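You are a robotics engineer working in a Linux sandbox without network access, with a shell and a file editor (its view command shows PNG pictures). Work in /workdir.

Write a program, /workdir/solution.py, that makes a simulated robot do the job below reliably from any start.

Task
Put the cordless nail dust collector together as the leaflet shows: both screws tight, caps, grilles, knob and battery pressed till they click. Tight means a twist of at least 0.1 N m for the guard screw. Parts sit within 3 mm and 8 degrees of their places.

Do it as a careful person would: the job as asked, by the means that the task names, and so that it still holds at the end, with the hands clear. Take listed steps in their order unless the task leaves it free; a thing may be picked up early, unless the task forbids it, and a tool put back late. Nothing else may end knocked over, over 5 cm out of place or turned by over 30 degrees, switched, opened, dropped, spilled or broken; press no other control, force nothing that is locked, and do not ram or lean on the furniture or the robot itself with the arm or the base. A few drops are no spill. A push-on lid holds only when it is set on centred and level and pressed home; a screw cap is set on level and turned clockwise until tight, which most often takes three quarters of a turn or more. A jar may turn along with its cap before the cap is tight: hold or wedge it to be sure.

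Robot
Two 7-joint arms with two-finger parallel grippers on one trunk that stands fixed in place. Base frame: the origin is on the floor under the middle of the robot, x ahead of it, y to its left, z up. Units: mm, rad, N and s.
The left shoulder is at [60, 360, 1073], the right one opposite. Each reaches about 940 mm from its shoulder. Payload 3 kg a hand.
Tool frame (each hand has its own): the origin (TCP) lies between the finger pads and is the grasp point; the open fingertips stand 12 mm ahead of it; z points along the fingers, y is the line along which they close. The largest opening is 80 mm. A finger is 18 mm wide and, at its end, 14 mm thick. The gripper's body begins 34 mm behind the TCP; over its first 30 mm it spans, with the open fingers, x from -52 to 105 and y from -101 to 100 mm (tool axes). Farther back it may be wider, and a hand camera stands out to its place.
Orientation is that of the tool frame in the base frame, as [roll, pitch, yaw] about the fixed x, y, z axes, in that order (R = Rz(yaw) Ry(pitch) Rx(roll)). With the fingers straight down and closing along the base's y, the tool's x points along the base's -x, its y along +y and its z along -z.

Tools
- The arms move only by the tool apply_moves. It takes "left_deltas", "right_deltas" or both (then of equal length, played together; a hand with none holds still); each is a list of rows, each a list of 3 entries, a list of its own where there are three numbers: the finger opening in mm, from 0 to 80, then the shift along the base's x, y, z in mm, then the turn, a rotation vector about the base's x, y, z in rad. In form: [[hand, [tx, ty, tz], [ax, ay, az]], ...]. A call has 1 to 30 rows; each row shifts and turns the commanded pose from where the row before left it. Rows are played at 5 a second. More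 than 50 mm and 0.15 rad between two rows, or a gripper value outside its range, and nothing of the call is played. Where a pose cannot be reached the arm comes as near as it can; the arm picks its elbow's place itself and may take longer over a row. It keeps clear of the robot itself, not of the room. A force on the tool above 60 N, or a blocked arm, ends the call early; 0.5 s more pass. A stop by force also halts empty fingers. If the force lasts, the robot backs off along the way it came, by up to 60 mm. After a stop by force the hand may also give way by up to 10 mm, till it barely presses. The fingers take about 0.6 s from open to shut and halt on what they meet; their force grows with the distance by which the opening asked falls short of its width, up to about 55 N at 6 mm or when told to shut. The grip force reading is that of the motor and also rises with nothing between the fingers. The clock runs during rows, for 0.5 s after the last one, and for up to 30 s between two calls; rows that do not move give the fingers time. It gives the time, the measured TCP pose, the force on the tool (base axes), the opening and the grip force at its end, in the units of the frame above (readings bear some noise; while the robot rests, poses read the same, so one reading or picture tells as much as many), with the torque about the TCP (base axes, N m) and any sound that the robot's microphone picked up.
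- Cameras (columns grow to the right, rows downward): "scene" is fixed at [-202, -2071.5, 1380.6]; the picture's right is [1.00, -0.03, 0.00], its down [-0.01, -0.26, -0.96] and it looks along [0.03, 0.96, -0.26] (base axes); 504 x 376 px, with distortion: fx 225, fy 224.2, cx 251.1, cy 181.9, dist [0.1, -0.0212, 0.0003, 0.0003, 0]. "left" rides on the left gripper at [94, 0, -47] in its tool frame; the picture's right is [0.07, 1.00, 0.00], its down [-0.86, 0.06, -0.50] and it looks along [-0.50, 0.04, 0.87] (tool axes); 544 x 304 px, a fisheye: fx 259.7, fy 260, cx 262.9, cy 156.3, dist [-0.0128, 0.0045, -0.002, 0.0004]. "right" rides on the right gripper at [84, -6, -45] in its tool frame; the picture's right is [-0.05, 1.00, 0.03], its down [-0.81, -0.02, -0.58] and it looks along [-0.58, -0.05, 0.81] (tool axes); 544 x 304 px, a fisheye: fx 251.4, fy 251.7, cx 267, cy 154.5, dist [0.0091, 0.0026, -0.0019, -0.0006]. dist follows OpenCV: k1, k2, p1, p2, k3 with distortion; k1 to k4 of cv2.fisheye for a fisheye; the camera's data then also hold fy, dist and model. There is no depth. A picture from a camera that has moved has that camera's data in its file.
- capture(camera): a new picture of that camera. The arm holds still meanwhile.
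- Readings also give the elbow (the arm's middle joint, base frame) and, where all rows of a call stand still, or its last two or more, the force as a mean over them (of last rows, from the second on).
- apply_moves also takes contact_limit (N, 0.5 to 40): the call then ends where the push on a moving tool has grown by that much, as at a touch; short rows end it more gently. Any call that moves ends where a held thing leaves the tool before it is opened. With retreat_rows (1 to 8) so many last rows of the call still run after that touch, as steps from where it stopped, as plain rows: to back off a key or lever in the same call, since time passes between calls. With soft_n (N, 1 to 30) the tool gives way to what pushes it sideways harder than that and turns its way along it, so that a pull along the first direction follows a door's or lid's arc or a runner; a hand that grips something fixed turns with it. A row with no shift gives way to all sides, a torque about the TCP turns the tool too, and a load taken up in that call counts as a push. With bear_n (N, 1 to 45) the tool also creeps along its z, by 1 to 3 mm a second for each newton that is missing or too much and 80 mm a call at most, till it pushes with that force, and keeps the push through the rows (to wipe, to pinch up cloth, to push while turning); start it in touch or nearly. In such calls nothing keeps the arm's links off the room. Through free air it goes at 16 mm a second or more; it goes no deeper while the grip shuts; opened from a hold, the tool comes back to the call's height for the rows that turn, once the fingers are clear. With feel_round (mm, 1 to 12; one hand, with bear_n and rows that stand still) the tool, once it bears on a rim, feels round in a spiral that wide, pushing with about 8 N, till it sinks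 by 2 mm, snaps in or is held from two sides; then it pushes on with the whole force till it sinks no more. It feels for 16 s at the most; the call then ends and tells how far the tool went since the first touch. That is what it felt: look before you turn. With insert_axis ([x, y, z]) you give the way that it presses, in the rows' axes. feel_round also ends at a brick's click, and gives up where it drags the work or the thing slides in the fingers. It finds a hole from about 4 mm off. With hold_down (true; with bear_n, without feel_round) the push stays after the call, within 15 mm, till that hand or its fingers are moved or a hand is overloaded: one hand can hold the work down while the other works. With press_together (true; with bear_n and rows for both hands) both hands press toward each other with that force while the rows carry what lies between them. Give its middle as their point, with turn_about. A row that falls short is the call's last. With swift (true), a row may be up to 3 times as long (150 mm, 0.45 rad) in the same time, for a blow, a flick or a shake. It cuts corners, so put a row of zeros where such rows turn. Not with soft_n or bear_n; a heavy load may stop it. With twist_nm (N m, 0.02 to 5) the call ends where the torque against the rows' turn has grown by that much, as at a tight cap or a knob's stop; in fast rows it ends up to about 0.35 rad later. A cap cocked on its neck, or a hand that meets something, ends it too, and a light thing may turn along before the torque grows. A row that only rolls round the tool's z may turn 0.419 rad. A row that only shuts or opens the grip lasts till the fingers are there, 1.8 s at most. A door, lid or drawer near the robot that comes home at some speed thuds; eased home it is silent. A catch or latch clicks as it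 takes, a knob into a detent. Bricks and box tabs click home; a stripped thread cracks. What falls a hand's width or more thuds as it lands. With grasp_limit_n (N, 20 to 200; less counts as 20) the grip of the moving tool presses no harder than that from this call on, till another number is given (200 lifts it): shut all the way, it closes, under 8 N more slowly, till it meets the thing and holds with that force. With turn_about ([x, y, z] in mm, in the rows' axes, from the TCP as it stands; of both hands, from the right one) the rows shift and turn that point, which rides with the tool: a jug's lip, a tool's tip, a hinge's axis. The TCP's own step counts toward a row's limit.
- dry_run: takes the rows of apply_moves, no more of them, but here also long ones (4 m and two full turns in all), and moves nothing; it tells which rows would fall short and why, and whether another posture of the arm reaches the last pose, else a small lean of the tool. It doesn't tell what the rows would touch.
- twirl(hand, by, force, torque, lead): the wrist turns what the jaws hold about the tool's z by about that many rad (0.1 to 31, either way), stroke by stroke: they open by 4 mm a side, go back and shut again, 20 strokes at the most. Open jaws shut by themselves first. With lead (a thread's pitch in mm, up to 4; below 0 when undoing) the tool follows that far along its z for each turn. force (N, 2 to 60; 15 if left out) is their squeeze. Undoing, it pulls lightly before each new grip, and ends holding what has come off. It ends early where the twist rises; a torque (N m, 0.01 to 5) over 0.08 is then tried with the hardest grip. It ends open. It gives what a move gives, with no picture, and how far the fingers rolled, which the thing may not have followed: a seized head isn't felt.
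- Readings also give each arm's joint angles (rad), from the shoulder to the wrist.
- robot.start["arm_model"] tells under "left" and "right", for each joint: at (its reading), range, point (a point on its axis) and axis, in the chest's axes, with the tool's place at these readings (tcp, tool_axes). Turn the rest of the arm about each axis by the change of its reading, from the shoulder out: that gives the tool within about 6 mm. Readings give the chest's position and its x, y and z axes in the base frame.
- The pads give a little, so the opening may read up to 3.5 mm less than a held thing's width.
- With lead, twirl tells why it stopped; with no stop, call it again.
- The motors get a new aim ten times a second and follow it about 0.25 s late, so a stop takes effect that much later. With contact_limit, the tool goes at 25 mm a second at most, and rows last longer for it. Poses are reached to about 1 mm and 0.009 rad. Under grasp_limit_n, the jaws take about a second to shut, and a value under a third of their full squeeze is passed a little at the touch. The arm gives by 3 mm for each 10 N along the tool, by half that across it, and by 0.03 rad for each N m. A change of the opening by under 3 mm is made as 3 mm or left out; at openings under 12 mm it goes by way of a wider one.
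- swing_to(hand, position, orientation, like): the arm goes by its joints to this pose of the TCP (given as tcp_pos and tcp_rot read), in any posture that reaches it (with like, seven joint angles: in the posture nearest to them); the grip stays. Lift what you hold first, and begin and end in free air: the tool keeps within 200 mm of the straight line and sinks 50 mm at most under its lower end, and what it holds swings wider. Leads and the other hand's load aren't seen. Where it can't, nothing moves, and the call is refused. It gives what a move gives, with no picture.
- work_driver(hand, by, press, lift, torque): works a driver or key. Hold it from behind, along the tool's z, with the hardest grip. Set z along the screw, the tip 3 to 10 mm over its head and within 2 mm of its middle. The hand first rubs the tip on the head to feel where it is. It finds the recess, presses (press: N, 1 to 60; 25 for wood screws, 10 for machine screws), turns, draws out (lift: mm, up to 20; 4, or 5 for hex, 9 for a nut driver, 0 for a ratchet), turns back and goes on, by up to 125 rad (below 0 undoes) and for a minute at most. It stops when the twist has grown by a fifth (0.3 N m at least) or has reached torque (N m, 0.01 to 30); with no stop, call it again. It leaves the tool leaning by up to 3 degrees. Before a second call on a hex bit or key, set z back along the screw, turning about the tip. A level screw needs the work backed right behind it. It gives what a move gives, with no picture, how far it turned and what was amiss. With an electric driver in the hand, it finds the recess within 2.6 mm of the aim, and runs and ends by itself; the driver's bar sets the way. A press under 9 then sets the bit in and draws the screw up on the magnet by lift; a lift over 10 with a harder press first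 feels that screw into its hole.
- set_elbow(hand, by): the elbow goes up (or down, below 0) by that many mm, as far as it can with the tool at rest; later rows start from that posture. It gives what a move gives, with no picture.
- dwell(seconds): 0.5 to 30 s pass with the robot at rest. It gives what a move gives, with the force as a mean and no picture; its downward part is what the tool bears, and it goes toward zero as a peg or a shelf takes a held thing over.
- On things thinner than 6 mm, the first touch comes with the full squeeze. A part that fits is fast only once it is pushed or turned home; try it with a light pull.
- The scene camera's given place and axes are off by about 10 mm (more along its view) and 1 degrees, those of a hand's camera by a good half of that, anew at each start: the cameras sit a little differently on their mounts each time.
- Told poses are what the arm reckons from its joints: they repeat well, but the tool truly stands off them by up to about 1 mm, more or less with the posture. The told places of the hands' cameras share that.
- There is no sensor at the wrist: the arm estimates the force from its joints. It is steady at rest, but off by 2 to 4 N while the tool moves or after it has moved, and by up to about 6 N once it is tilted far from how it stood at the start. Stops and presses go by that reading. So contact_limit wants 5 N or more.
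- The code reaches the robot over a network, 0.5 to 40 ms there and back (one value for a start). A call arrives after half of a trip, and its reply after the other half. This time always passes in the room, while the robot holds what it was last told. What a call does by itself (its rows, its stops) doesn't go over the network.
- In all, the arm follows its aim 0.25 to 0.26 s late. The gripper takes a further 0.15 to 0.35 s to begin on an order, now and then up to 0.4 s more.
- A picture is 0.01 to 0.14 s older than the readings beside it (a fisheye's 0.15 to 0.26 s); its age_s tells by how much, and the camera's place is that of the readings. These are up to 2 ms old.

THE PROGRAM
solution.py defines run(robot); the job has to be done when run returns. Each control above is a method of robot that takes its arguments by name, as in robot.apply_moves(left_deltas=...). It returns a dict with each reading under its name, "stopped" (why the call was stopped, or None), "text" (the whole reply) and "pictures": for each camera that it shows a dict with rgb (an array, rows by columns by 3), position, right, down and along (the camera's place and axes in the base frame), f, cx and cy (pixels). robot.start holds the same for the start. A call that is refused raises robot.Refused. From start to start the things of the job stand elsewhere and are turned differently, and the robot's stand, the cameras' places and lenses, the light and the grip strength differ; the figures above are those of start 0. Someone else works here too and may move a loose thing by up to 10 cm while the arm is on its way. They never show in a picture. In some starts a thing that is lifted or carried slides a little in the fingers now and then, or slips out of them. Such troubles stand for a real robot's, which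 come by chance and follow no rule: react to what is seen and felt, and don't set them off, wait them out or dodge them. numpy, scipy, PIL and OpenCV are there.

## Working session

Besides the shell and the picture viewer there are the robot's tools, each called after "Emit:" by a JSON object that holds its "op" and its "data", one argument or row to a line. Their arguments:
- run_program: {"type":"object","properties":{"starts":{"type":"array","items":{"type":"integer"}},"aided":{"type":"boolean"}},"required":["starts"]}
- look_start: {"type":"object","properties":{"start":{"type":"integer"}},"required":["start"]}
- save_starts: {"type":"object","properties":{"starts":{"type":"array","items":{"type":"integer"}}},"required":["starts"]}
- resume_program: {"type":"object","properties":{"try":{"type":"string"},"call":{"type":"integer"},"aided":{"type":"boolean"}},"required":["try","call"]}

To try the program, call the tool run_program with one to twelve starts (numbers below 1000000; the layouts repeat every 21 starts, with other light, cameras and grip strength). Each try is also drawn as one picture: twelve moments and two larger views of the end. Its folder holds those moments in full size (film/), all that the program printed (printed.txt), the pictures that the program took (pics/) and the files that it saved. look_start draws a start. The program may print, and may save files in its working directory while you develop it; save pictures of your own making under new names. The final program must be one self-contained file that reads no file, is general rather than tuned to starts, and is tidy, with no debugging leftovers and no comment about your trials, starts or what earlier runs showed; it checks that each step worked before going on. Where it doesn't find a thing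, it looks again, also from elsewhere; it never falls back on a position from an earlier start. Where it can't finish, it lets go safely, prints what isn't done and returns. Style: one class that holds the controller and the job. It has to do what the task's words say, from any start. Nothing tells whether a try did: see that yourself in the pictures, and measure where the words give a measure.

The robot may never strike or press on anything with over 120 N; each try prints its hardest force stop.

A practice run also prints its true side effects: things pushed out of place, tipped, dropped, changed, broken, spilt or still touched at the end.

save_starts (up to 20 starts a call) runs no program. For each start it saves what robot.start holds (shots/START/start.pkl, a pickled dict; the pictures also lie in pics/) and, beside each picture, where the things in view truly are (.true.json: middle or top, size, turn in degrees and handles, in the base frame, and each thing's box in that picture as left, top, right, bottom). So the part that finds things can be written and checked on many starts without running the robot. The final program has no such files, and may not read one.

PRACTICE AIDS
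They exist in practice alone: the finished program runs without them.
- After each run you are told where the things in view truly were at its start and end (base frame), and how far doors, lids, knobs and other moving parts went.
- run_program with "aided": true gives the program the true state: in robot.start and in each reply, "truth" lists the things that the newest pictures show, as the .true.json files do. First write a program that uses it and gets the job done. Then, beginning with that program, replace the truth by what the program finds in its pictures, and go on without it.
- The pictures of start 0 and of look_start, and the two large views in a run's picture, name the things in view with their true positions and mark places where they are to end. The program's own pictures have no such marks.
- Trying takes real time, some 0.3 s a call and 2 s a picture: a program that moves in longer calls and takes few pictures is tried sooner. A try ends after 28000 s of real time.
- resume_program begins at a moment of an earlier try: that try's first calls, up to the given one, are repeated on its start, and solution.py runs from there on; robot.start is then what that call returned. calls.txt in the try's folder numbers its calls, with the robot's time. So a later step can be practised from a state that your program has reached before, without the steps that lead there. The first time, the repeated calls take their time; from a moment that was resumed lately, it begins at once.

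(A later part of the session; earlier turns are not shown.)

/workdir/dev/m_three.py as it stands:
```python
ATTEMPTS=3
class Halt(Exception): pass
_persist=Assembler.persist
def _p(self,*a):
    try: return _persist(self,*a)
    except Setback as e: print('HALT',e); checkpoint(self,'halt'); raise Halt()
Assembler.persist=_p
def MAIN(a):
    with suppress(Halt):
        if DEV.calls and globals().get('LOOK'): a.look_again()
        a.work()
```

```bash
cd /workdir && cat dev/m_flip.py && ls
```

```text
"""turns a fan and a grille over on purpose, then lets the ordinary code recover"""
exec(open('/workdir/dev/m_three.py').read())
def flip(a,kind):
    old=GRIPS[kind.name]
    if kind is GRILLE: GRIPS['grille']=[g for s in BOTH for g in leaning_grips(56,2.5,(0,15),shift(15*s,0,0))]
    try:
        part=min(a.available(kind),key=lambda p:a.pick_costs(p,a.terrain(p),a.shoulders).min()); a.locate(part)
        hand=a.pick(part,a.feasible(a.plan(part,stop(part.pose)))); a.put_down(a.hand_over(hand),part.pose)
    finally: GRIPS[kind.name]=old
def recover(a,kind):
    part=min(a.available(kind),key=lambda p:p.pose[2,2]); note('recover',part.pose[2,2])
    hand,_=a.fetch(part,a.goal(kind,kind.seats[0])); a.put_down(hand,part.pose); a.locate(part)
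def MAIN(a):
    with suppress(Halt):
        a.work_through([('s',a.survey),('c',a.count_parts),('d',a.draw_board),('flip fan',flip,a,FAN),('flip grille',flip,a,GRILLE),('look',a.look_again),
                        ('recover grille',recover,a,GRILLE),('recover fan',recover,a,FAN)])
        a.work_through([('away',a.park,h) for h in a.hands])
dev
pics
runs
shots
solution.py
src
start0
v
```

```bash
cd /workdir && diff -r /tmp/src_068 src
```

```text
diff -r /tmp/src_068/a_geometry.py src/a_geometry.py
148a149,158
> def hollowed(block, *outlines):
>     """A block that is open below, where the outlines show inside it."""
>     from_below = np.r_[np.ones(6), -np.ones(7)]
>     return altered(block, edges=np.vstack([block.edges] + [outline.edges * from_below for outline in outlines]))
> 
> 
> def slots(height):
>     return [box(x, 0, 2.75, 21.5, height, height) for x in spread(28, 9.2)]
> 
> 
209c219,220
<     'fan': shape(cylinder(0, 0, 33, 0, 8), cylinder(0, 0, 9, 8, 18), hole(0, 0, 18, 3.3)),
---
>     'fan': shape(cylinder(0, 0, 33, 0, 8), cylinder(0, 0, 9, 8, 18), hole(0, 0, 18, 3.3),
>                  hole(0, 0, 0, 9, -1), hole(0, 0, 0, 3.3, -1)),
217c228
<     'grille': shape(box(0, 0, 38, 28, 0, 11), *[box(x, 0, 2.75, 21.5, 11, 11) for x in spread(28, 9.2)]),
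---
>     'grille': shape(hollowed(box(0, 0, 38, 28, 0, 11), box(0, 0, 35.5, 25.5, 0, 0), *slots(8)), *slots(11)),
diff -r /tmp/src_068/c_finding.py src/c_finding.py
18,19c18,19
< ANY_WAY_UP = (UPRIGHT, ON_SIDE, UPSIDE_DOWN)
< FAN = kind_of_part('fan', [(5, -41, -30), (5, 41, -30)], 24, 60, (-150, .45), turned=True)
---
> EITHER_WAY_UP, ANY_WAY_UP = (UPRIGHT, UPSIDE_DOWN), (UPRIGHT, ON_SIDE, UPSIDE_DOWN)
> FAN = kind_of_part('fan', [(5, -41, -30), (5, 41, -30)], 24, 60, (-150, .45), EITHER_WAY_UP, turned=True)
24c24
< GRILLE = kind_of_part('grille', [(5, 41, 17), (5, -41, 17)], 7, 50, clicks=True)
---
> GRILLE = kind_of_part('grille', [(5, 41, 17), (5, -41, 17)], 7, 50, None, EITHER_WAY_UP, clicks=True)
189a190,191
>         if kind in (FAN, GRILLE) and attitude is UPSIDE_DOWN and fits[-1].share < SURE:
>             fits.pop()
diff -r /tmp/src_068/d_planning.py src/d_planning.py
282c282
<     'fan': leaning_grips(18, 9, (0, 10, 20, 32)),
---
>     'fan': leaning_grips(18, 9, (0, 10, 20, 32)) + leaning_grips(66, 8, (0, 10, 20), shift(0, 0, 18) @ UPSIDE_DOWN),
292c292,293
<     'grille': leaning_grips(56, 4.5, (0, 10, 20, 32, 42)) + leaning_grips(76, 3, (0, 10, 20, 32, 42), turn(Z, 90), 4),
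---
>     'grille': leaning_grips(56, 4.5, (0, 10, 20, 32, 42)) + leaning_grips(76, 3, (0, 10, 20, 32, 42), turn(Z, 90), 4)
>     + [g for side in BOTH for g in leaning_grips(56, 2.5, (0, 15), shift(15 * side, 0, 11) @ UPSIDE_DOWN)],
305a307,308
> TURNING_OVER = {'fan': shift(0, 0, 20) @ turn(X, 180) @ turn(Z, 90), 'grille': shift(0, 0, 11) @ turn(Y, 180),
>                 'rest': shift(0, 0, 42) @ turn(X, 180)}
diff -r /tmp/src_068/e_job.py src/e_job.py
530c530
<         """Passes the wrist rest to the other hand, which takes it from the opposite side. Tells that hand."""
---
>         """Passes the load to the other hand, which takes it from the opposite side. Tells that hand."""
532c532
<         across = part.held @ shift(0, 0, 42) @ turn(X, 180) @ inverse(part.held)
---
>         across = part.held @ TURNING_OVER[part.kind.name] @ inverse(part.held)
536c536
<         taker.opening = 70
---
>         taker.opening = 80
540c540
<         if abs(self.read(taker, 'width') - REST.breadth) < 4:
---
>         if any(abs(self.read(taker, 'width') - grip.width) < 4 for grip in GRIPS[part.kind.name]):
544c544
<         self.set_fingers(free, 70)
---
>         self.set_fingers(free, 80)
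552c552
<             on_its_back = part.kind is REST and part.pose[2, 2] < -.7
---
>             on_its_back = part.kind.name in TURNING_OVER and part.pose[2, 2] < -.7
```

Emit:
{"op": "run_program", "data": {
  "starts": [80,98,52,87],
  "aided": true
}}

```text
start 80: the program ran to its end; ended at 947 s after 272 calls; force stops 0; side effects: none; picture: runs/070_start80/film.png
truly, at the start (base frame, mm): fan guard middle [867.0, 241.0, 742.0], turned 106.0 degrees; fan wheel middle [754.0, 279.0, 739.0], turned 116.0 degrees; filter cartridge middle [784.0, -362.0, 740.0], turned 165.0 degrees; fan wheel middle [826.0, 51.0, 739.0], turned -95.0 degrees; filter cartridge middle [780.0, -482.0, 740.0], turned -135.0 degrees; wrist rest middle [689.0, 117.0, 748.0], turned -145.0 degrees; hub cap middle [595.0, -55.0, 735.0], turned -76.0 degrees; guard screw middle [583.0, -253.0, 734.0], turned 133.0 degrees; filter grille middle [755.0, -581.0, 735.0], turned -62.0 degrees; hub cap middle [592.0, -146.0, 735.0], turned -131.0 degrees; guard screw middle [701.0, -496.0, 734.0], turned 130.0 degrees; filter grille middle [656.0, -562.0, 735.0], turned -111.0 degrees; speed knob middle [641.0, -391.0, 738.0], turned 117.0 degrees; battery pack middle [700.0, -436.0, 740.0], turned 53.0 degrees; cross screwdriver middle [590.0, -423.0, 745.0], turned -96.0 degrees; dust collector housing middle [740.0, -147.0, 756.0], turned -96.0 degrees
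truly, at the end (base frame, mm): fan guard middle [798.0, 249.0, 742.0], turned 106.0 degrees; filter cartridge middle [714.0, -354.0, 740.0], turned 165.0 degrees; filter cartridge middle [711.0, -475.0, 740.0], turned -135.0 degrees; hub cap middle [526.0, -47.0, 735.0], turned -76.0 degrees; guard screw middle [513.0, -245.0, 734.0], turned 132.0 degrees; filter grille middle [172.0, -75.0, 74.0], turned -60.0 degrees; hub cap middle [522.0, -139.0, 735.0], turned -132.0 degrees; guard screw middle [632.0, -488.0, 734.0], turned 130.0 degrees; filter grille middle [588.0, -555.0, 735.0], turned -111.0 degrees; speed knob middle [572.0, -384.0, 738.0], turned 118.0 degrees; battery pack middle [631.0, -428.0, 740.0], turned 53.0 degrees; cross screwdriver middle [520.0, -415.0, 745.0], turned -96.0 degrees; dust collector housing middle [671.0, -140.0, 756.0], turned -96.0 degrees; dust collector board middle [665.0, -139.0, 732.0], turned -96.0 degrees
HALT a grille is nowhere to be seen
sim 947 real 1744 cpu 708 calls 272 rss 383

start 98: the program ran to its end; ended at 532 s after 222 calls; force stops 0; side effects: dx board hangs over the edge; picture: runs/070_start98/film.png
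truly, at the start (base frame, mm): fan guard middle [856.0, 222.0, 745.0], turned 94.0 degrees; fan wheel middle [713.0, 308.0, 742.0], turned 117.0 degrees; filter cartridge middle [863.0, -275.0, 742.0], turned -179.0 degrees; fan wheel middle [724.0, 213.0, 742.0], turned 133.0 degrees; filter cartridge middle [901.0, -369.0, 742.0], turned -69.0 degrees; wrist rest middle [637.0, 229.0, 751.0], turned 94.0 degrees; hub cap middle [762.0, 368.0, 738.0], turned -87.0 degrees; guard screw middle [665.0, -228.0, 737.0], turned -130.0 degrees; filter grille middle [881.0, -464.0, 738.0], turned -152.0 degrees; hub cap middle [598.0, 121.0, 738.0], turned 67.0 degrees; guard screw middle [630.0, -182.0, 737.0], turned -1.0 degrees; filter grille middle [785.0, -251.0, 738.0], turned -174.0 degrees; speed knob middle [727.0, -338.0, 741.0], turned -173.0 degrees; battery pack middle [612.0, -65.0, 743.0], turned 63.0 degrees; cross screwdriver middle [674.0, -370.0, 748.0], turned -86.0 degrees; dust collector housing middle [771.0, -71.0, 759.0], turned -86.0 degrees
truly, at the end (base frame, mm): fan guard middle [766.0, 216.0, 745.0], turned 94.0 degrees; fan wheel middle [637.0, 300.0, 742.0], turned -32.0 degrees; filter cartridge middle [775.0, -281.0, 742.0], turned -178.0 degrees; fan wheel middle [635.0, 207.0, 742.0], turned 133.0 degrees; filter cartridge middle [814.0, -375.0, 742.0], turned -69.0 degrees; wrist rest middle [546.0, 222.0, 751.0], turned 94.0 degrees; hub cap middle [672.0, 362.0, 738.0], turned -87.0 degrees; guard screw middle [575.0, -234.0, 737.0], turned -169.0 degrees; filter grille middle [625.0, 109.0, 738.0], turned -176.0 degrees; hub cap middle [508.0, 114.0, 738.0], turned 67.0 degrees; guard screw middle [542.0, -190.0, 737.0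], turned -41.0 degrees; filter grille middle [697.0, -258.0, 738.0], turned -173.0 degrees; speed knob middle [639.0, -345.0, 741.0], turned -173.0 degrees; battery pack middle [523.0, -72.0, 743.0], turned 64.0 degrees; cross screwdriver middle [586.0, -377.0, 748.0], turned -85.0 degrees
sim 532 real 882 cpu 203 calls 222 rss 328

start 52: the program ran to its end; ended at 560 s after 229 calls; force stops 0; side effects: none; picture: runs/070_start52/film.png
truly, at the start (base frame, mm): fan guard middle [864.0, 234.0, 748.0], turned -2.0 degrees; fan wheel middle [589.0, 34.0, 745.0], turned -23.0 degrees; filter cartridge middle [838.0, -265.0, 745.0], turned -94.0 degrees; fan wheel middle [567.0, 305.0, 745.0], turned 55.0 degrees; filter cartridge middle [689.0, -484.0, 745.0], turned -94.0 degrees; wrist rest middle [691.0, 294.0, 753.0], turned 52.0 degrees; hub cap middle [617.0, 124.0, 741.0], turned 72.0 degrees; filter grille middle [871.0, -483.0, 741.0], turned 105.0 degrees; hub cap middle [767.0, 87.0, 741.0], turned -16.0 degrees; guard screw middle [601.0, -121.0, 740.0], turned -59.0 degrees; filter grille middle [581.0, -184.0, 741.0], turned -81.0 degrees; speed knob middle [740.0, -288.0, 744.0], turned 114.0 degrees; battery pack middle [691.0, -383.0, 746.0], turned 0.0 degrees; dust collector housing middle [744.0, -89.0, 762.0], turned -88.0 degrees; dust collector board middle [739.0, -89.0, 738.0], turned -88.0 degrees; cross screwdriver middle [633.0, -382.0, 751.0], turned -88.0 degrees
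truly, at the end (base frame, mm): fan guard middle [794.0, 231.0, 748.0], turned -2.0 degrees; fan wheel middle [760.0, 120.0, 745.0], turned 161.0 degrees; filter cartridge middle [766.0, -266.0, 745.0], turned -94.0 degrees; fan wheel middle [497.0, 304.0, 745.0], turned 55.0 degrees; filter cartridge middle [618.0, -486.0, 745.0], turned -94.0 degrees; wrist rest middle [626.0, 288.0, 751.0], turned 51.0 degrees; hub cap middle [545.0, 123.0, 741.0], turned 71.0 degrees; guard screw middle [697.0, -236.0, 740.0], turned 131.0 degrees; filter grille middle [635.0, 137.0, 741.0], turned -119.0 degrees; hub cap middle [695.0, 85.0, 741.0], turned -16.0 degrees; guard screw middle [527.0, -124.0, 740.0], turned -99.0 degrees; filter grille middle [508.0, -186.0, 741.0], turned -81.0 degrees; speed knob middle [668.0, -289.0, 744.0], turned 114.0 degrees; battery pack middle [619.0, -385.0, 746.0], turned 0.0 degrees; cross screwdriver middle [559.0, -384.0, 751.0], turned -88.0 degrees
sim 560 real 876 cpu 186 calls 229 rss 320

start 87: the program ran to its end; ended at 577 s after 226 calls; force stops 0; side effects: dx board hangs over the edge; picture: runs/070_start87/film.png
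truly, at the start (base frame, mm): fan guard middle [829.0, 135.0, 749.0], turned 89.0 degrees; fan wheel middle [708.0, 255.0, 746.0], turned -27.0 degrees; filter cartridge middle [816.0, -457.0, 747.0], turned -66.0 degrees; fan wheel middle [731.0, 170.0, 746.0], turned 7.0 degrees; filter cartridge middle [670.0, -454.0, 747.0], turned -174.0 degrees; wrist rest middle [623.0, 182.0, 756.0], turned 125.0 degrees; hub cap middle [582.0, 73.0, 742.0], turned -62.0 degrees; filter grille middle [888.0, -542.0, 743.0], turned -93.0 degrees; hub cap middle [635.0, -303.0, 742.0], turned -128.0 degrees; guard screw middle [583.0, -81.0, 742.0], turned -7.0 degrees; filter grille middle [808.0, -337.0, 743.0], turned -125.0 degrees; speed knob middle [583.0, -50.0, 745.0], turned -144.0 degrees; battery pack middle [588.0, -261.0, 747.0], turned 166.0 degrees; dust collector housing middle [731.0, -144.0, 764.0], turned -90.0 degrees; cross screwdriver middle [611.0, -434.0, 753.0], turned -90.0 degrees; dust collector board middle [726.0, -144.0, 739.0], turned -90.0 degrees
truly, at the end (base frame, mm): fan guard middle [740.0, 135.0, 749.0], turned 89.0 degrees; fan wheel middle [627.0, 50.0, 746.0], turned 146.0 degrees; filter cartridge middle [732.0, -456.0, 747.0], turned -65.0 degrees; fan wheel middle [642.0, 169.0, 746.0], turned 7.0 degrees; filter cartridge middle [585.0, -455.0, 747.0], turned -174.0 degrees; wrist rest middle [534.0, 180.0, 756.0], turned 126.0 degrees; hub cap middle [494.0, 73.0, 742.0], turned -61.0 degrees; guard screw middle [775.0, -102.0, 741.0], turned -10.0 degrees; filter grille middle [658.0, -528.0, 743.0], turned -60.0 degrees; hub cap middle [548.0, -304.0, 742.0], turned -128.0 degrees; guard screw middle [495.0, -83.0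, 741.0], turned -47.0 degrees; filter grille middle [721.0, -336.0, 743.0], turned -125.0 degrees; speed knob middle [495.0, -51.0, 745.0], turned -143.0 degrees; battery pack middle [501.0, -262.0, 747.0], turned 166.0 degrees; cross screwdriver middle [524.0, -435.0, 753.0], turned -89.0 degrees
sim 577 real 889 cpu 184 calls 226 rss 323
```

```bash
cd /workdir
for s in 80 98 52 87; do echo "#### $s"; grep -E "recover|SETB|=====|HALT|hand_over|inspect" runs/070_start$s/log.txt | cut -c1-170 | head -40; done
```

```text
#### 80
#0 ===== s
#39 inspect 0.64 screw@[ 583. -253.  734.] err[ 0.2  0.4 -0.3] t74/74
#43 inspect 0.14 screw@[ 629. -369.  734.] err[  45.8 -116.1   -0.3] t73/74
#47 inspect 0.19 screw@[ 627. -377.  734.] err[  44.2 -124.4   -0.3] t74/74
#51 inspect 0.76 screw@[ 701. -495.  734.] err[-0.   0.9 -0.3] t74/74
#51 ===== c
#51 ===== d
#69 ===== flip fan
#74 inspect 0.72 fan@[685. 287. 739.] err[-0.3  0.2  0.2] t0/0
#92 ===== flip grille
#96 inspect 0.85 grille@[ 686. -573.  735.] err[-0.3 -0.   0.3] t1/0
#115 ===== look
#142 inspect 1.03 screw@[ 512. -244.  734.] err[-0.5  0.8 -0.4] t74/74
#148 inspect 0.77 screw@[ 632. -487.  734.] err[-0.4  0.8 -0.3] t74/74
#148 ===== recover grille
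#148 recover -1.00
#153 inspect 0.81 grille@[675. 241. 734.] err[-0.9  0.5 -0.6] t179/180
#164 SETBACK no hand can get at it
#196 inspect 0.16 grille@[674. 241. 787.] err[ 86.4 795.6  52.5] t104/0
#200 inspect 0.32 grille@[582. 188. 741.] err[ -5.5 743.5   6.5] t89/0
#205 inspect 0.33 grille@[ 590. -342.  744.] err[  2.5 212.6   9.1] t97/0
#210 inspect 0.30 grille@[746. 280. 731.] err[157.7 835.3  -3.8] t68/0
#214 inspect 1.03 screw@[ 512. -244.  734.] err[-0.9  0.8 -0.4] t74/74
#220 inspect 0.75 screw@[ 631. -488.  734.] err[-0.8  0.4 -0.3] t74/74
#220 SETBACK a grille is nowhere to be seen
#246 inspect 0.35 grille@[ 586. -338.  746.] err[ -2.1 216.8  11.1] t91/0
#251 inspect 0.31 grille@[584. 193. 746.] err[ -4.1 748.3  10.7] t91/0
#256 inspect 0.20 grille@[ 494. -223.  726.] err[-94.4 331.8  -8.8] t93/0
#260 inspect 0.13 grille@[ 505. -252.  762.] err[-83.3 303.2  26.7] t83/0
#266 inspect 0.97 screw@[ 512. -245.  734.] err[-0.9  0.4 -0.3] t74/74
#272 inspect 0.74 screw@[ 631. -488.  734.] err[-0.8  0.4 -0.3] t74/74
#272 SETBACK a grille is nowhere to be seen
#272 ===== halt
#### 98
#0 ===== s
#38 inspect 1.07 screw@[ 631. -182.  738.] err[1.2 1.4 0.6] t74/74
#44 inspect 0.79 screw@[ 664. -227.  738.] err[ 0.4 -0.1  0.7] t74/74
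#44 ===== c
#44 ===== d
#65 ===== flip fan
#70 inspect 0.72 fan@[623. 302. 742.] err[-0.1  0.7  0.4] t0/0
#87 ===== flip grille
#91 inspect 0.83 grille@[ 795. -469.  739.] err[0.7 0.9 0.9] t1/0
#109 ===== look
#134 inspect 0.95 screw@[ 542. -190.  738.] err[ 0.3 -0.   0.7] t74/74
#140 inspect 1.01 screw@[ 575. -234.  738.] err[0.2 0.4 0.7] t74/74
#140 ===== recover grille
#140 recover -1.00
#144 inspect 0.88 grille@[626. 109. 740.] err[-0.1  1.   1.5] t180/180
#166 inspect 0.86 grille@[625. 109. 739.] err[0.3 0.9 1.5] t1/0
#180 inspect 0.85 grille@[625. 109. 739.] err[0.4 0.4 1.2] t1/0
#180 ===== recover fan
#180 recover -1.00
#185 inspect 0.71 fan@[ 714. -356.  742.] err[0.6 1.4 0.2] t180/180
#207 inspect 0.75 fan@[637. 300. 743.] err[0.3 0.2 0.7] t0/0
#221 inspect 0.73 fan@[637. 300. 743.] err[ 0.  -0.1  0.7] t0/0
#221 ===== away
#### 52
#0 ===== s
#39 inspect 0.96 screw@[ 769. -234.  739.] err[-0.7 -0.4 -0.7] t74/74
#43 inspect 1.00 screw@[ 600. -123.  739.] err[ 0.4 -0.6 -0.7] t74/74
#43 ===== c
#43 ===== d
#64 ===== flip fan
#69 inspect 0.69 fan@[517.  31. 744.] err[-0.1 -1.5 -0.8] t0/0
#90 ===== flip grille
#94 inspect 0.85 grille@[ 799. -485.  741.] err[-0.5 -1.   0.4] t1/0
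#112 ===== look
#137 inspect 0.91 screw@[ 697. -236.  739.] err[ 0.5 -0.5 -0.7] t74/74
#141 inspect 0.95 screw@[ 529. -125.  739.] err[ 1.6 -0.6 -0.7] t74/74
#141 ===== recover grille
#141 recover -1.00
#146 inspect 0.77 grille@[638. 140. 740.] err[ 0.5 -0.9 -0.9] t179/180
#171 inspect 0.81 grille@[636. 137. 741.] err[ 0.6 -1.4 -0.2] t1/0
#187 inspect 0.82 grille@[635. 137. 741.] err[ 0.3 -0.4  0.1] t1/0
#187 ===== recover fan
#187 recover -1.00
#192 inspect 0.77 fan@[ 728. -376.  744.] err[-0.6 -0.7 -0.8] t180/180
#214 inspect 0.72 fan@[760. 120. 744.] err[-0.1 -1.1 -1.1] t0/0
#228 inspect 0.74 fan@[760. 119. 745.] err[ 0.1 -0.9 -0.3] t0/0
#228 ===== away
#### 87
#0 ===== s
#39 inspect 0.89 screw@[584. -83. 741.] err[ 0.8 -1.   0.4] t74/74
#43 inspect 0.97 screw@[ 864. -103.  741.] err[-0.1 -0.3  0.5] t74/74
#43 ===== c
#43 ===== d
#65 ===== flip fan
#70 inspect 0.75 fan@[619. 254. 746.] err[-0.1 -0.1  0.3] t0/0
#89 ===== flip grille
#93 inspect 0.87 grille@[ 806. -541.  743.] err[-0.1 -0.2  0.4] t17/18
#111 ===== look
#136 inspect 0.96 screw@[496. -84. 741.] err[ 0.8 -1.   0.5] t74/74
#140 inspect 0.94 screw@[ 776. -102.  741.] err[ 0.7 -0.3  0.5] t74/74
#140 ===== recover grille
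#140 recover -1.00
#145 inspect 0.89 grille@[594. 241. 743.] err[ 0.3 -0.7 -0.2] t180/180
#167 inspect 0.79 grille@[ 658. -527.  743.] err[ 0.2 -0.5  0. ] t1/0
#181 inspect 0.83 grille@[ 658. -528.  743.] err[ 0.4 -0.1 -0. ] t2/0
#181 ===== recover fan
#181 recover -1.00
#186 inspect 0.74 fan@[620.  49. 746.] err[-0.1 -0.7  0. ] t180/180
#209 inspect 0.76 fan@[627.  50. 746.] err[ 0.7 -0.7  0.2] t0/0
#225 inspect 0.75 fan@[627.  50. 746.] err[-0.1 -0.   0.1] t0/0
#225 ===== away
```

```bash
cd /workdir && sed -n 380,600p src/e_job.py
```

```text
                break

    def see_load(self, hand, views):
        """Measures how the part sits between the fingers."""
        part, form = hand.load, hand.load.kind.form
        views = [altered(v, camera=inverse(v.tool) @ v.camera, screens=[(v.screens[0][0], np.eye(4))]) for v in views]
        fit = refine(views, form, part.held, (2, .5, .5, 1, 3, 1))
        if fit.extent > 20 and fit.share < .6:
            poses = sweep(views, form, [turn(Y, a) @ part.held for a in spread(24, 4)], lattice(spread(10, .6), [0], spread(10, .6)), 3)
            slid = best_fit(views, form, poses, (2, .5, 2, 1, 3, 1))
            note('  slid?', fit.share, slid.share, untwist(slid.pose @ inverse(part.held)))  #D
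            fit = slid if slid.share > max(fit.share + .15, LIKELY) and slid.evidence > fit.evidence else fit
        note('held', fit.share, int(fit.extent), carry(fit.pose, form.middle) - carry(part.held, form.middle), rotation_of(fit.pose @ inverse(part.held)), **{part.kind.name: self.tool(hand) @ fit.pose})  #D
        if fit.share > .25:
            part.held = fit.pose

    # ------------------------------------------------------------ picking and placing

    def pick(self, part, hop):
        """Takes the part as the hop says. Tells the hand."""
        hand, grip, pose = self.hands[hop.arm], hop.grip, hop.start
        tool, form = pose @ grip.tool, part.kind.form
        self.doubts[part.kind.name][hop.arm, hop.way] += 5
        up = way_out(tool)
        hand.opening = min(grip.width + SPARE + angle_between(pose[:3, 2], part.pose[:3, 2]) / 3, 80)
        self.travel(hand, shift(*32 * up) @ tool)
        there = refine([self.look(hand)], form, part.pose, (2, 2, .5, .5, .5, 2), screens=nearby(self.things(part), pose[:3, 3], 150))
        note('pick', part, hand, tool, there.share, int(there.extent), (there.pose - part.pose)[:3, 3], **{part.kind.name: pose})  #D
        if there.extent > 25 and there.share < .3:
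            raise Setback('it is no longer there')
        if self.lower(hand, 32, up=up) > 3.5:
            self.lift(hand, 25, up)
            raise Setback('the fingers met something')
        self.set_fingers(hand, 0, grasp_limit_n=200)
        if abs(self.read(hand, 'width') + 1 - grip.width) > (4 if hop.stop.seat else min(grip.width - 3, 8)):
            self.let_go(hand)
            raise Setback('the grip missed')
        part.held = twist(untwist(inverse(self.tool(hand)) @ tool) * (1, 0, 1, 0, 1, 0)) @ inverse(grip.tool)
        hand.load, part.pose = part, pose
        self.doubts[part.kind.name][hop.arm, hop.way] -= 4
        width = self.read(hand, 'width')
        self.lift(hand, 24)
        if hop.stop.seat and self.read(hand, 'width') < width - 2.5:
            raise Setback('it has slid in the fingers')
        return hand

    def let_go(self, hand, nudge=None):
        hand.load = None
        self.set_fingers(hand, max(self.read(hand, 'width') + SPARE, 16))
        if nudge is not None:
            self.move(hand, shift(*nudge) @ hand.aim, stride=4)
        self.lift(hand, 24, way_out(hand.aim))

    def set_down(self, hand, landing, pose):
        """Lowers the load to its landing and lets it go, so that it comes to rest at the pose.

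        The wrist rest takes a nudge to tip over.
        """
        self.travel(hand, shift(0, 0, 28) @ landing @ inverse(hand.load.held))
        if self.lower(hand, 24) > 3 or self.lower(hand, 4.5, stride=1.5, limit=6) > 7:
            self.lift(hand, 20)
            raise Setback('the spot is taken')
        hand.load.pose = pose
        self.let_go(hand, 46 * np.cross(np.cross(landing[:3, 2], pose[:3, 2]), Z) if hand.load.kind is REST else None)

    def put_down(self, hand, wanted):
        """Sets the load down at the wanted pose if the hand can, or else on a free spot."""
        kind, terrain = hand.load.kind, self.terrain()
        options = [(landing @ spin, s) for s in [stop(wanted)] + relays(kind, terrain, self.board)
                   for landing in s.landings for spin in (kind.spins if s.pose is wanted else HALF_TURNS)]
        landings = np.array([landing for landing, _ in options])
        costs = appraise(terrain, [hand.shoulder], landings @ inverse(hand.load.held), np.full(len(options), self.read(hand, 'width')),
                         carry_each(landings, kind.form.hull)[..., 2].min(1) - 3)
        landing, place = self.feasible(cheapest(costs + [2 * s.cost for _, s in options], options)).choice
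        self.set_down(hand, landing, place.pose)

    def hindrance(self, hull, avoid):
        """How much a part that is set aside with that hull is in the way, at the point to avoid or beside the screws."""
        gaps = [length(hull - point).min() for point in (avoid, *(self.housing @ SCREW.seats)[:, :3, 3])]
        return max(130 - min(gaps), 0) / 6 if gaps[0] > 70 else np.inf

    def plan(self, part, goal, without=None, avoid=None):
        """The next hop of the part on its way to the goal. With a point to avoid, the hop only sets it aside."""
        kind, terrain, aside = part.kind, self.terrain(part, without), avoid is not None
        doubts = self.doubts.setdefault(kind.name, np.zeros((2, len(GRIPS[kind.name]))))
        hop = next_hop(kind, terrain, self.shoulders, part.pose, goal, [], doubts, aside)
        if hop.cost > RELAY_COST + 3:
            stops = relays(kind, terrain, self.board)
            for place in stops if aside else []:
                place.cost += self.hindrance(carry(place.pose, kind.form.hull), avoid)
            hop = next_hop(kind, terrain, self.shoulders, part.pose, goal, stops, doubts, aside)
        note('plan', part, hop.cost, self.hands[hop.arm], hop.way, 'direct' if hop.stop is goal else carry(inverse(self.board), hop.end[:3, 3]).round(), hop.start @ hop.grip.tool, hop.end @ hop.grip.tool)  #D
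        return hop

    def goal(self, kind, seat):
        """Where the fingers take a part. They cannot follow a grille down beside the guard's tab."""
        return stop(self.housing @ seat @ shift(0, 0, 3 * (kind is GRILLE)), seat=True)

    def set_aside(self, part, avoid, *waiting):
        """Moves a part to a free spot of the board, away from the point to avoid. The waiting parts stay put."""
        self.loosen(part)
        goal = self.goal(part.kind, part.kind.seats[0])
        hop = self.clear_for(lambda other: self.plan(part, goal, other, avoid), [middle_of(part)], part, *waiting)
        self.set_down(self.pick(part, hop), hop.end, hop.stop.pose)

    def drag(self, part):
        """Drags the part a little toward more room with the shut fingertips. Tells whether that was possible."""
        plan = dragging(part.kind, self.terrain(part), self.shoulders, part.pose, self.board)
        note('drag', part, plan.cost, plan.choice)  #D
        if np.isfinite(plan.cost):
            top, stroke = carry(part.pose, part.kind.form.balance), plan.choice * (18 if part.kind in FLAT_TOPPED else 9)
            hand = self.touch(top - headroom(self.terrain(), 4, top) * Z - stroke / 3, self.hands)[0]
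            self.press(hand, 8, self.tool(hand)[2, 3] - 3, ease=False)
            self.play((hand, self.rows(hand, steps(hand.aim, shift(*stroke) @ hand.aim, 3))), contact_limit=15)
            self.lift(hand, 30)
            part.pose = shift(*stroke / 2) @ part.pose
            self.locate(part)
        return np.isfinite(plan.cost)

    def ungraspable(self, part, *without):
        return np.isinf(self.pick_costs(part, self.terrain(part, *without), self.shoulders)).all()

    def loosen(self, part, may_draw=False):
        """Finds the part anew, and gives it room if fixed things or the screwdriver keep the hands from it."""
        self.locate(part)
        movable = [other for other in self.parts if other.kind is not DRIVER]
        for _ in range(10):
            if not self.ungraspable(part, *movable):
                break
            if may_draw and self.draw_board():
                raise Setback('it lay out of reach')
            if not self.drag(part):
                break

    def clear_for(self, planner, points, *waiting):
        """The planner's plan; a part near one of the points that rules it out is first set aside."""
        def gap(other, point):
            return length(carry(other.pose, other.kind.form.hull) - point).min()

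        plan = planner(None)
        if not np.isfinite(plan.cost) and len(waiting) < 3:
            others = [other for other in self.loose(*waiting) if other.kind is not DRIVER]
            near = [(other, point) for point in points for other in sorted(others, key=lambda other: gap(other, point))[:3]]
            culprits = [(other, point) for other, point in near if np.isfinite(planner(other).cost)]
            for other, point in (culprits or [pair for pair in near if gap(*pair) < 60])[:1]:
                self.set_aside(other, point, *waiting)
                plan = planner(None)
        return self.feasible(plan)

    def hand_over(self, giver):
        """Passes the load to the other hand, which takes it from the opposite side. Tells that hand."""
        part, taker, back = giver.load, self.other(giver), shift(0, 0, -90)
        across = part.held @ TURNING_OVER[part.kind.name] @ inverse(part.held)
        place = giver.shoulder * X + (500, 0, self.ceiling() + 190)
        offer, tool = self.feasible(meeting(self.terrain(), [giver.shoulder, taker.shoulder], place, across)).choice
        self.travel(giver, offer)
        taker.opening = 80
        self.travel(taker, tool @ back, alone=False)
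        if self.lower(taker, 90, up=-tool[:3, 2]) < 3:
            self.set_fingers(taker, 0, grasp_limit_n=200)
        if any(abs(self.read(taker, 'width') - grip.width) < 4 for grip in GRIPS[part.kind.name]):
            part.held, taker.load = inverse(self.tool(taker)) @ self.tool(giver) @ part.held, part
        free = giver if taker.load else taker
        free.load = None
        self.set_fingers(free, 80)
        self.move(free, free.aim @ back, stride=20)
        return self.other(free)

    def fetch(self, part, goal):
        """Takes the part with a grip that leads to the goal, regripping as needed. Tells the hand and the landing."""
        for _ in range(6):
            self.loosen(part, may_draw=True)
            on_its_back = part.kind.name in TURNING_OVER and part.pose[2, 2] < -.7
            hop = self.clear_for(lambda other: self.plan(part, stop(part.pose) if on_its_back else goal, other),
                                 [carry(part.pose, part.kind.form.balance), goal.pose[:3, 3]], part)
            hand = self.pick(part, hop)
            if hop.stop is goal:
                return hand, hop.end
            if on_its_back:
                self.put_down(self.hand_over(hand), part.pose)
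            else:
                self.set_down(hand, hop.end, hop.stop.pose)
        raise Setback('it does not come to lie the right way')

    # ------------------------------------------------------------ putting parts in

    def insert(self, hand, seat):
        """Sets the load into its seat, which is given in the housing's frame, and lets it go."""
        part, kind = hand.load, hand.load.kind
        entry = kind.entry + (kind.seats[0] - seat)[2, 3]
        self.sounds.clear()

        def tool_at(height):
            return housing @ shift(0, 0, height) @ seat @ inverse(part.held)

        def outside():
            return (self.tool(hand) - tool_at(entry - 2.5))[2, 3] > 0

        for _ in range(3):
            housing, views = self.housing, []
            self.travel(hand, tool_at(entry + 30))
            for height in (6, 3):
                views.append(self.look(hand))
                self.see_load(hand, views)
                housing = self.find_housing_again([altered(v, screens=[*v.screens, (kind.form, v.tool @ part.held)]) for v in views])
                if not np.isfinite(crowding(self.terrain(), tool_at(4)[None], self.read(hand, 'width')[None] - 4)):
                    raise Setback('it has slid in the fingers')
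                self.move(hand, tool_at(entry + height), stride=12)
            self.lower(hand, entry + 4, stride=2, limit=7)
            note('lowered', (self.tool(hand) - tool_at(0))[:3, 3], 'of', entry)  #D
            if (outside() or kind not in (FAN, GUARD, SCREW)) and not self.sounds:
                self.press(hand, 10 if kind is SCREW else 24 if kind is FILTER else 16, tool_at(-1)[2, 3])
                note('pushed', (self.tool(hand) - tool_at(0))[:3, 3])  #D
            if outside():
                self.feel_round(hand)
                note('felt round', (self.tool(hand) - tool_at(0))[:3, 3])  #D
            if not outside():
                part.pose = housing @ seat
                return self.let_go(hand)
            self.lift(hand, 12)
        raise Setback('it does not go in')
```

```bash
cd /workdir && sh dev/lg.sh 070_start80 148 172 all 2>/dev/null | cut -c1-220 | head -60; cat dev/lg.sh; grep -n "def meeting" -A28 src/d_planning.py
```

```text
#148 inspect 0.77 screw@[ 632. -487.  734.] err[-0.4  0.8 -0.3] t74/74
#148 ===== recover grille
#148 recover -1.00
  149 r n10 t412/741 [ 600.4 -520.1 1009.6] F [ 1.  0. -1.] M-0.07 w79.7/0 
  150 l n13 t415/743 [743.2 237.4 811.9] F [ 0. -0. -2.] M-0.24 w79.5/0 
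  152 l n6 t416/745 [689.9 174.2 812.1] F [ 2. -0. -2.] M-0.02 w79.5/0 
#153 inspect 0.81 grille@[675. 241. 734.] err[-0.9  0.5 -0.6] t179/180
#153 plan grille 0.01 left 24 direct <[674. 227. 745.] [0. 0.] -96> <[674. 227. 745.] [0. 0.] -96>
  154 l n13 t422/751 [674.2 225.6 777.4] F [-1. -0. -2.] M0.07 w63.7/0 
#155 pick grille left <[674. 227. 745.] [0. 0.] -96> 0.81 317 [-0.2  0.4 -0.1] grille@[675. 241. 735.] err[-0.9  0.5  0.2] t180/180
  156 l n7 t424/753 [673.7 225.5 745.2] F [ 0. -0. -1.] M0.06 w63.7/0 conta=8 
  157 l n2 t426/756 [673.7 225.3 745. ] F [ 0. -1. -1.] M0.06 w55.7/31 grasp=200 
  158 l n3 t427/758 [673.8 225.7 769.2] F [ 0. -0. -3.] M-0.16 w55.7/31 
  159 l n30 t434/767 [560.3  -0.4 970.8] F [-0.  0. -4.] M-0.44 w55.7/31 
  160 r n18 t438/772 [ 533.2 -108.9  985.5] F [-0.  2. -1.] M-0.39 w79.7/0 
  161 r n19 t442/776 [533.  -18.7 985. ] F [-1.  0. -1.] M-0.23 w79.7/0 conta=8 
  162 r n2 t444/779 [533.1 -18.7 985.3] F [-2.  0. -1.] M-0.31 w55.7/31 grasp=200 
  163 l n2 t446/781 [560.2  -0.5 970.7] F [-1. -0. -4.] M-0.24 w79.5/0 
  164 l n6 t447/783 [560.2  89.8 969.9] F [-1. -1. -3.] M-0.42 w79.5/0 
#164 SETBACK no hand can get at it
  165 r n30 t454/792 [533.  -18.9 837.6] F [-1.  2.  1.] M-0.35 w55.7/30 conta=8 
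  166 r n30 t455/794 [532.9 -18.5 828.3] F [-1.  1.  0.] M-0.52 w55.7/30 conta=8 TOUCH4
  167 r n2 t457/799 [532.6 -18.9 827.5] F [-2.  2. -0.] M-0.62 w63.7/0 
  168 r n2 t458/802 [512.2 -19.1 840. ] F [-1.  1.  1.] M-0.29 w63.7/0 
  169 l n18 t462/815 [ 600.   519.4 1010.6] F [ 0. -1. -2.] M-0.11 w79.5/0 
  170 l n3 t463/818 [ 600.   519.4 1010.5] F [ 0. -1. -2.] M-0.11 w79.5/0 
  171 l swing_to n0 t466/825 [ 600.   520.4 1010.3] F [-0.  0. -3.] M-0.20 w79.5/0 
  172 r n19 t470/830 [ 535.3 -487.1  926.4] F [0. 1. 0.] M-0.24 w79.5/0 heard: thud
#!/bin/bash
# lg.sh run from to [all]
awk -v a=$2 -v b=$3 -v all=$4 '{n=$1; sub("#","",n); n+=0; if(n>=a && n<=b && (all=="all" || /^#/ || /heard|left the|reach|stopped|TOUCH/)) print}' /workdir/runs/$1/log.txt | cut -c1-${W:-170}
252:def meeting(terrain, shoulders, place, across):
253-    """Poses in which two tools face each other at the place. across leads from the first to the second."""
254-    tools = [shift(*place) @ turn(Z, heading) @ turn(X, 90 * np.sign(shoulders[0][1])) @ turn(Z, roll)
255-             for heading in spread(30, 15) for roll in range(0, 360, 15)]
256-    pairs = np.array([(tool, tool @ across @ spin) for tool in tools for spin in HALF_TURNS])
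257-    return cheapest(sum(strain(terrain, shoulder, pairs[:, arm] @ shift(0, 0, -back))
258-                        for arm, shoulder in enumerate(shoulders) for back in (0, 90))[None], pairs)
259-
260-
261-# ---------------------------------------------------------------- how to hold and move a part
262-
263-def grip(tool, width, cost, seats=True):
264-    """A way to hold a part, with the camera on either side. seats: it is exact enough to seat the part."""
265-    return [Record(tool=tool @ DOWN @ turn(Z, a), width=width, cost=cost, seats=seats) for a in (0, 180)]
266-
267-
268-def leaning_grips(width, floor, leans, frame=np.eye(4), cost=0.):
269-    """Grips across the part's axis, leaning toward x, with the fingers' low corner at the floor."""
270-    corners = np.interp(leans, (0, 15, 30, 45, 70), (9, 7, 5, 4.5, -1))
271-    return [g for lean, corner in zip(leans, corners) for g in
272-            grip(frame @ shift(corner, 0, floor) @ turn(Y, lean) @ shift(-9, 0, FINGERTIP), width, cost + min(lean, 30) / 25)]
273-
274-
275-def tumbling_grips(width, height, floor):
276-    leans = (0, 10, 20, 32, 44, 56, 68)
277-    return (leaning_grips(width, floor, leans) + leaning_grips(width, floor, leans, shift(0, 0, height) @ UPSIDE_DOWN)
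278-            + grip(shift(FINGERTIP - 6, 0, height / 2) @ ON_SIDE, width, 1.5))
279-
280-
```

```bash
cd /workdir && grep -n "def recover\|def attempt\|def work_through\|def unload\|def tidy\|def give_up\|def rid" src/*.py; sed -n '/def work_through/,$p' src/e_job.py | head -120
```

```text
src/e_job.py:19:def ridge_of(part):
src/e_job.py:796:    def rides(self, part):
src/f_run.py:30:    def work_through(self, tasks):
```

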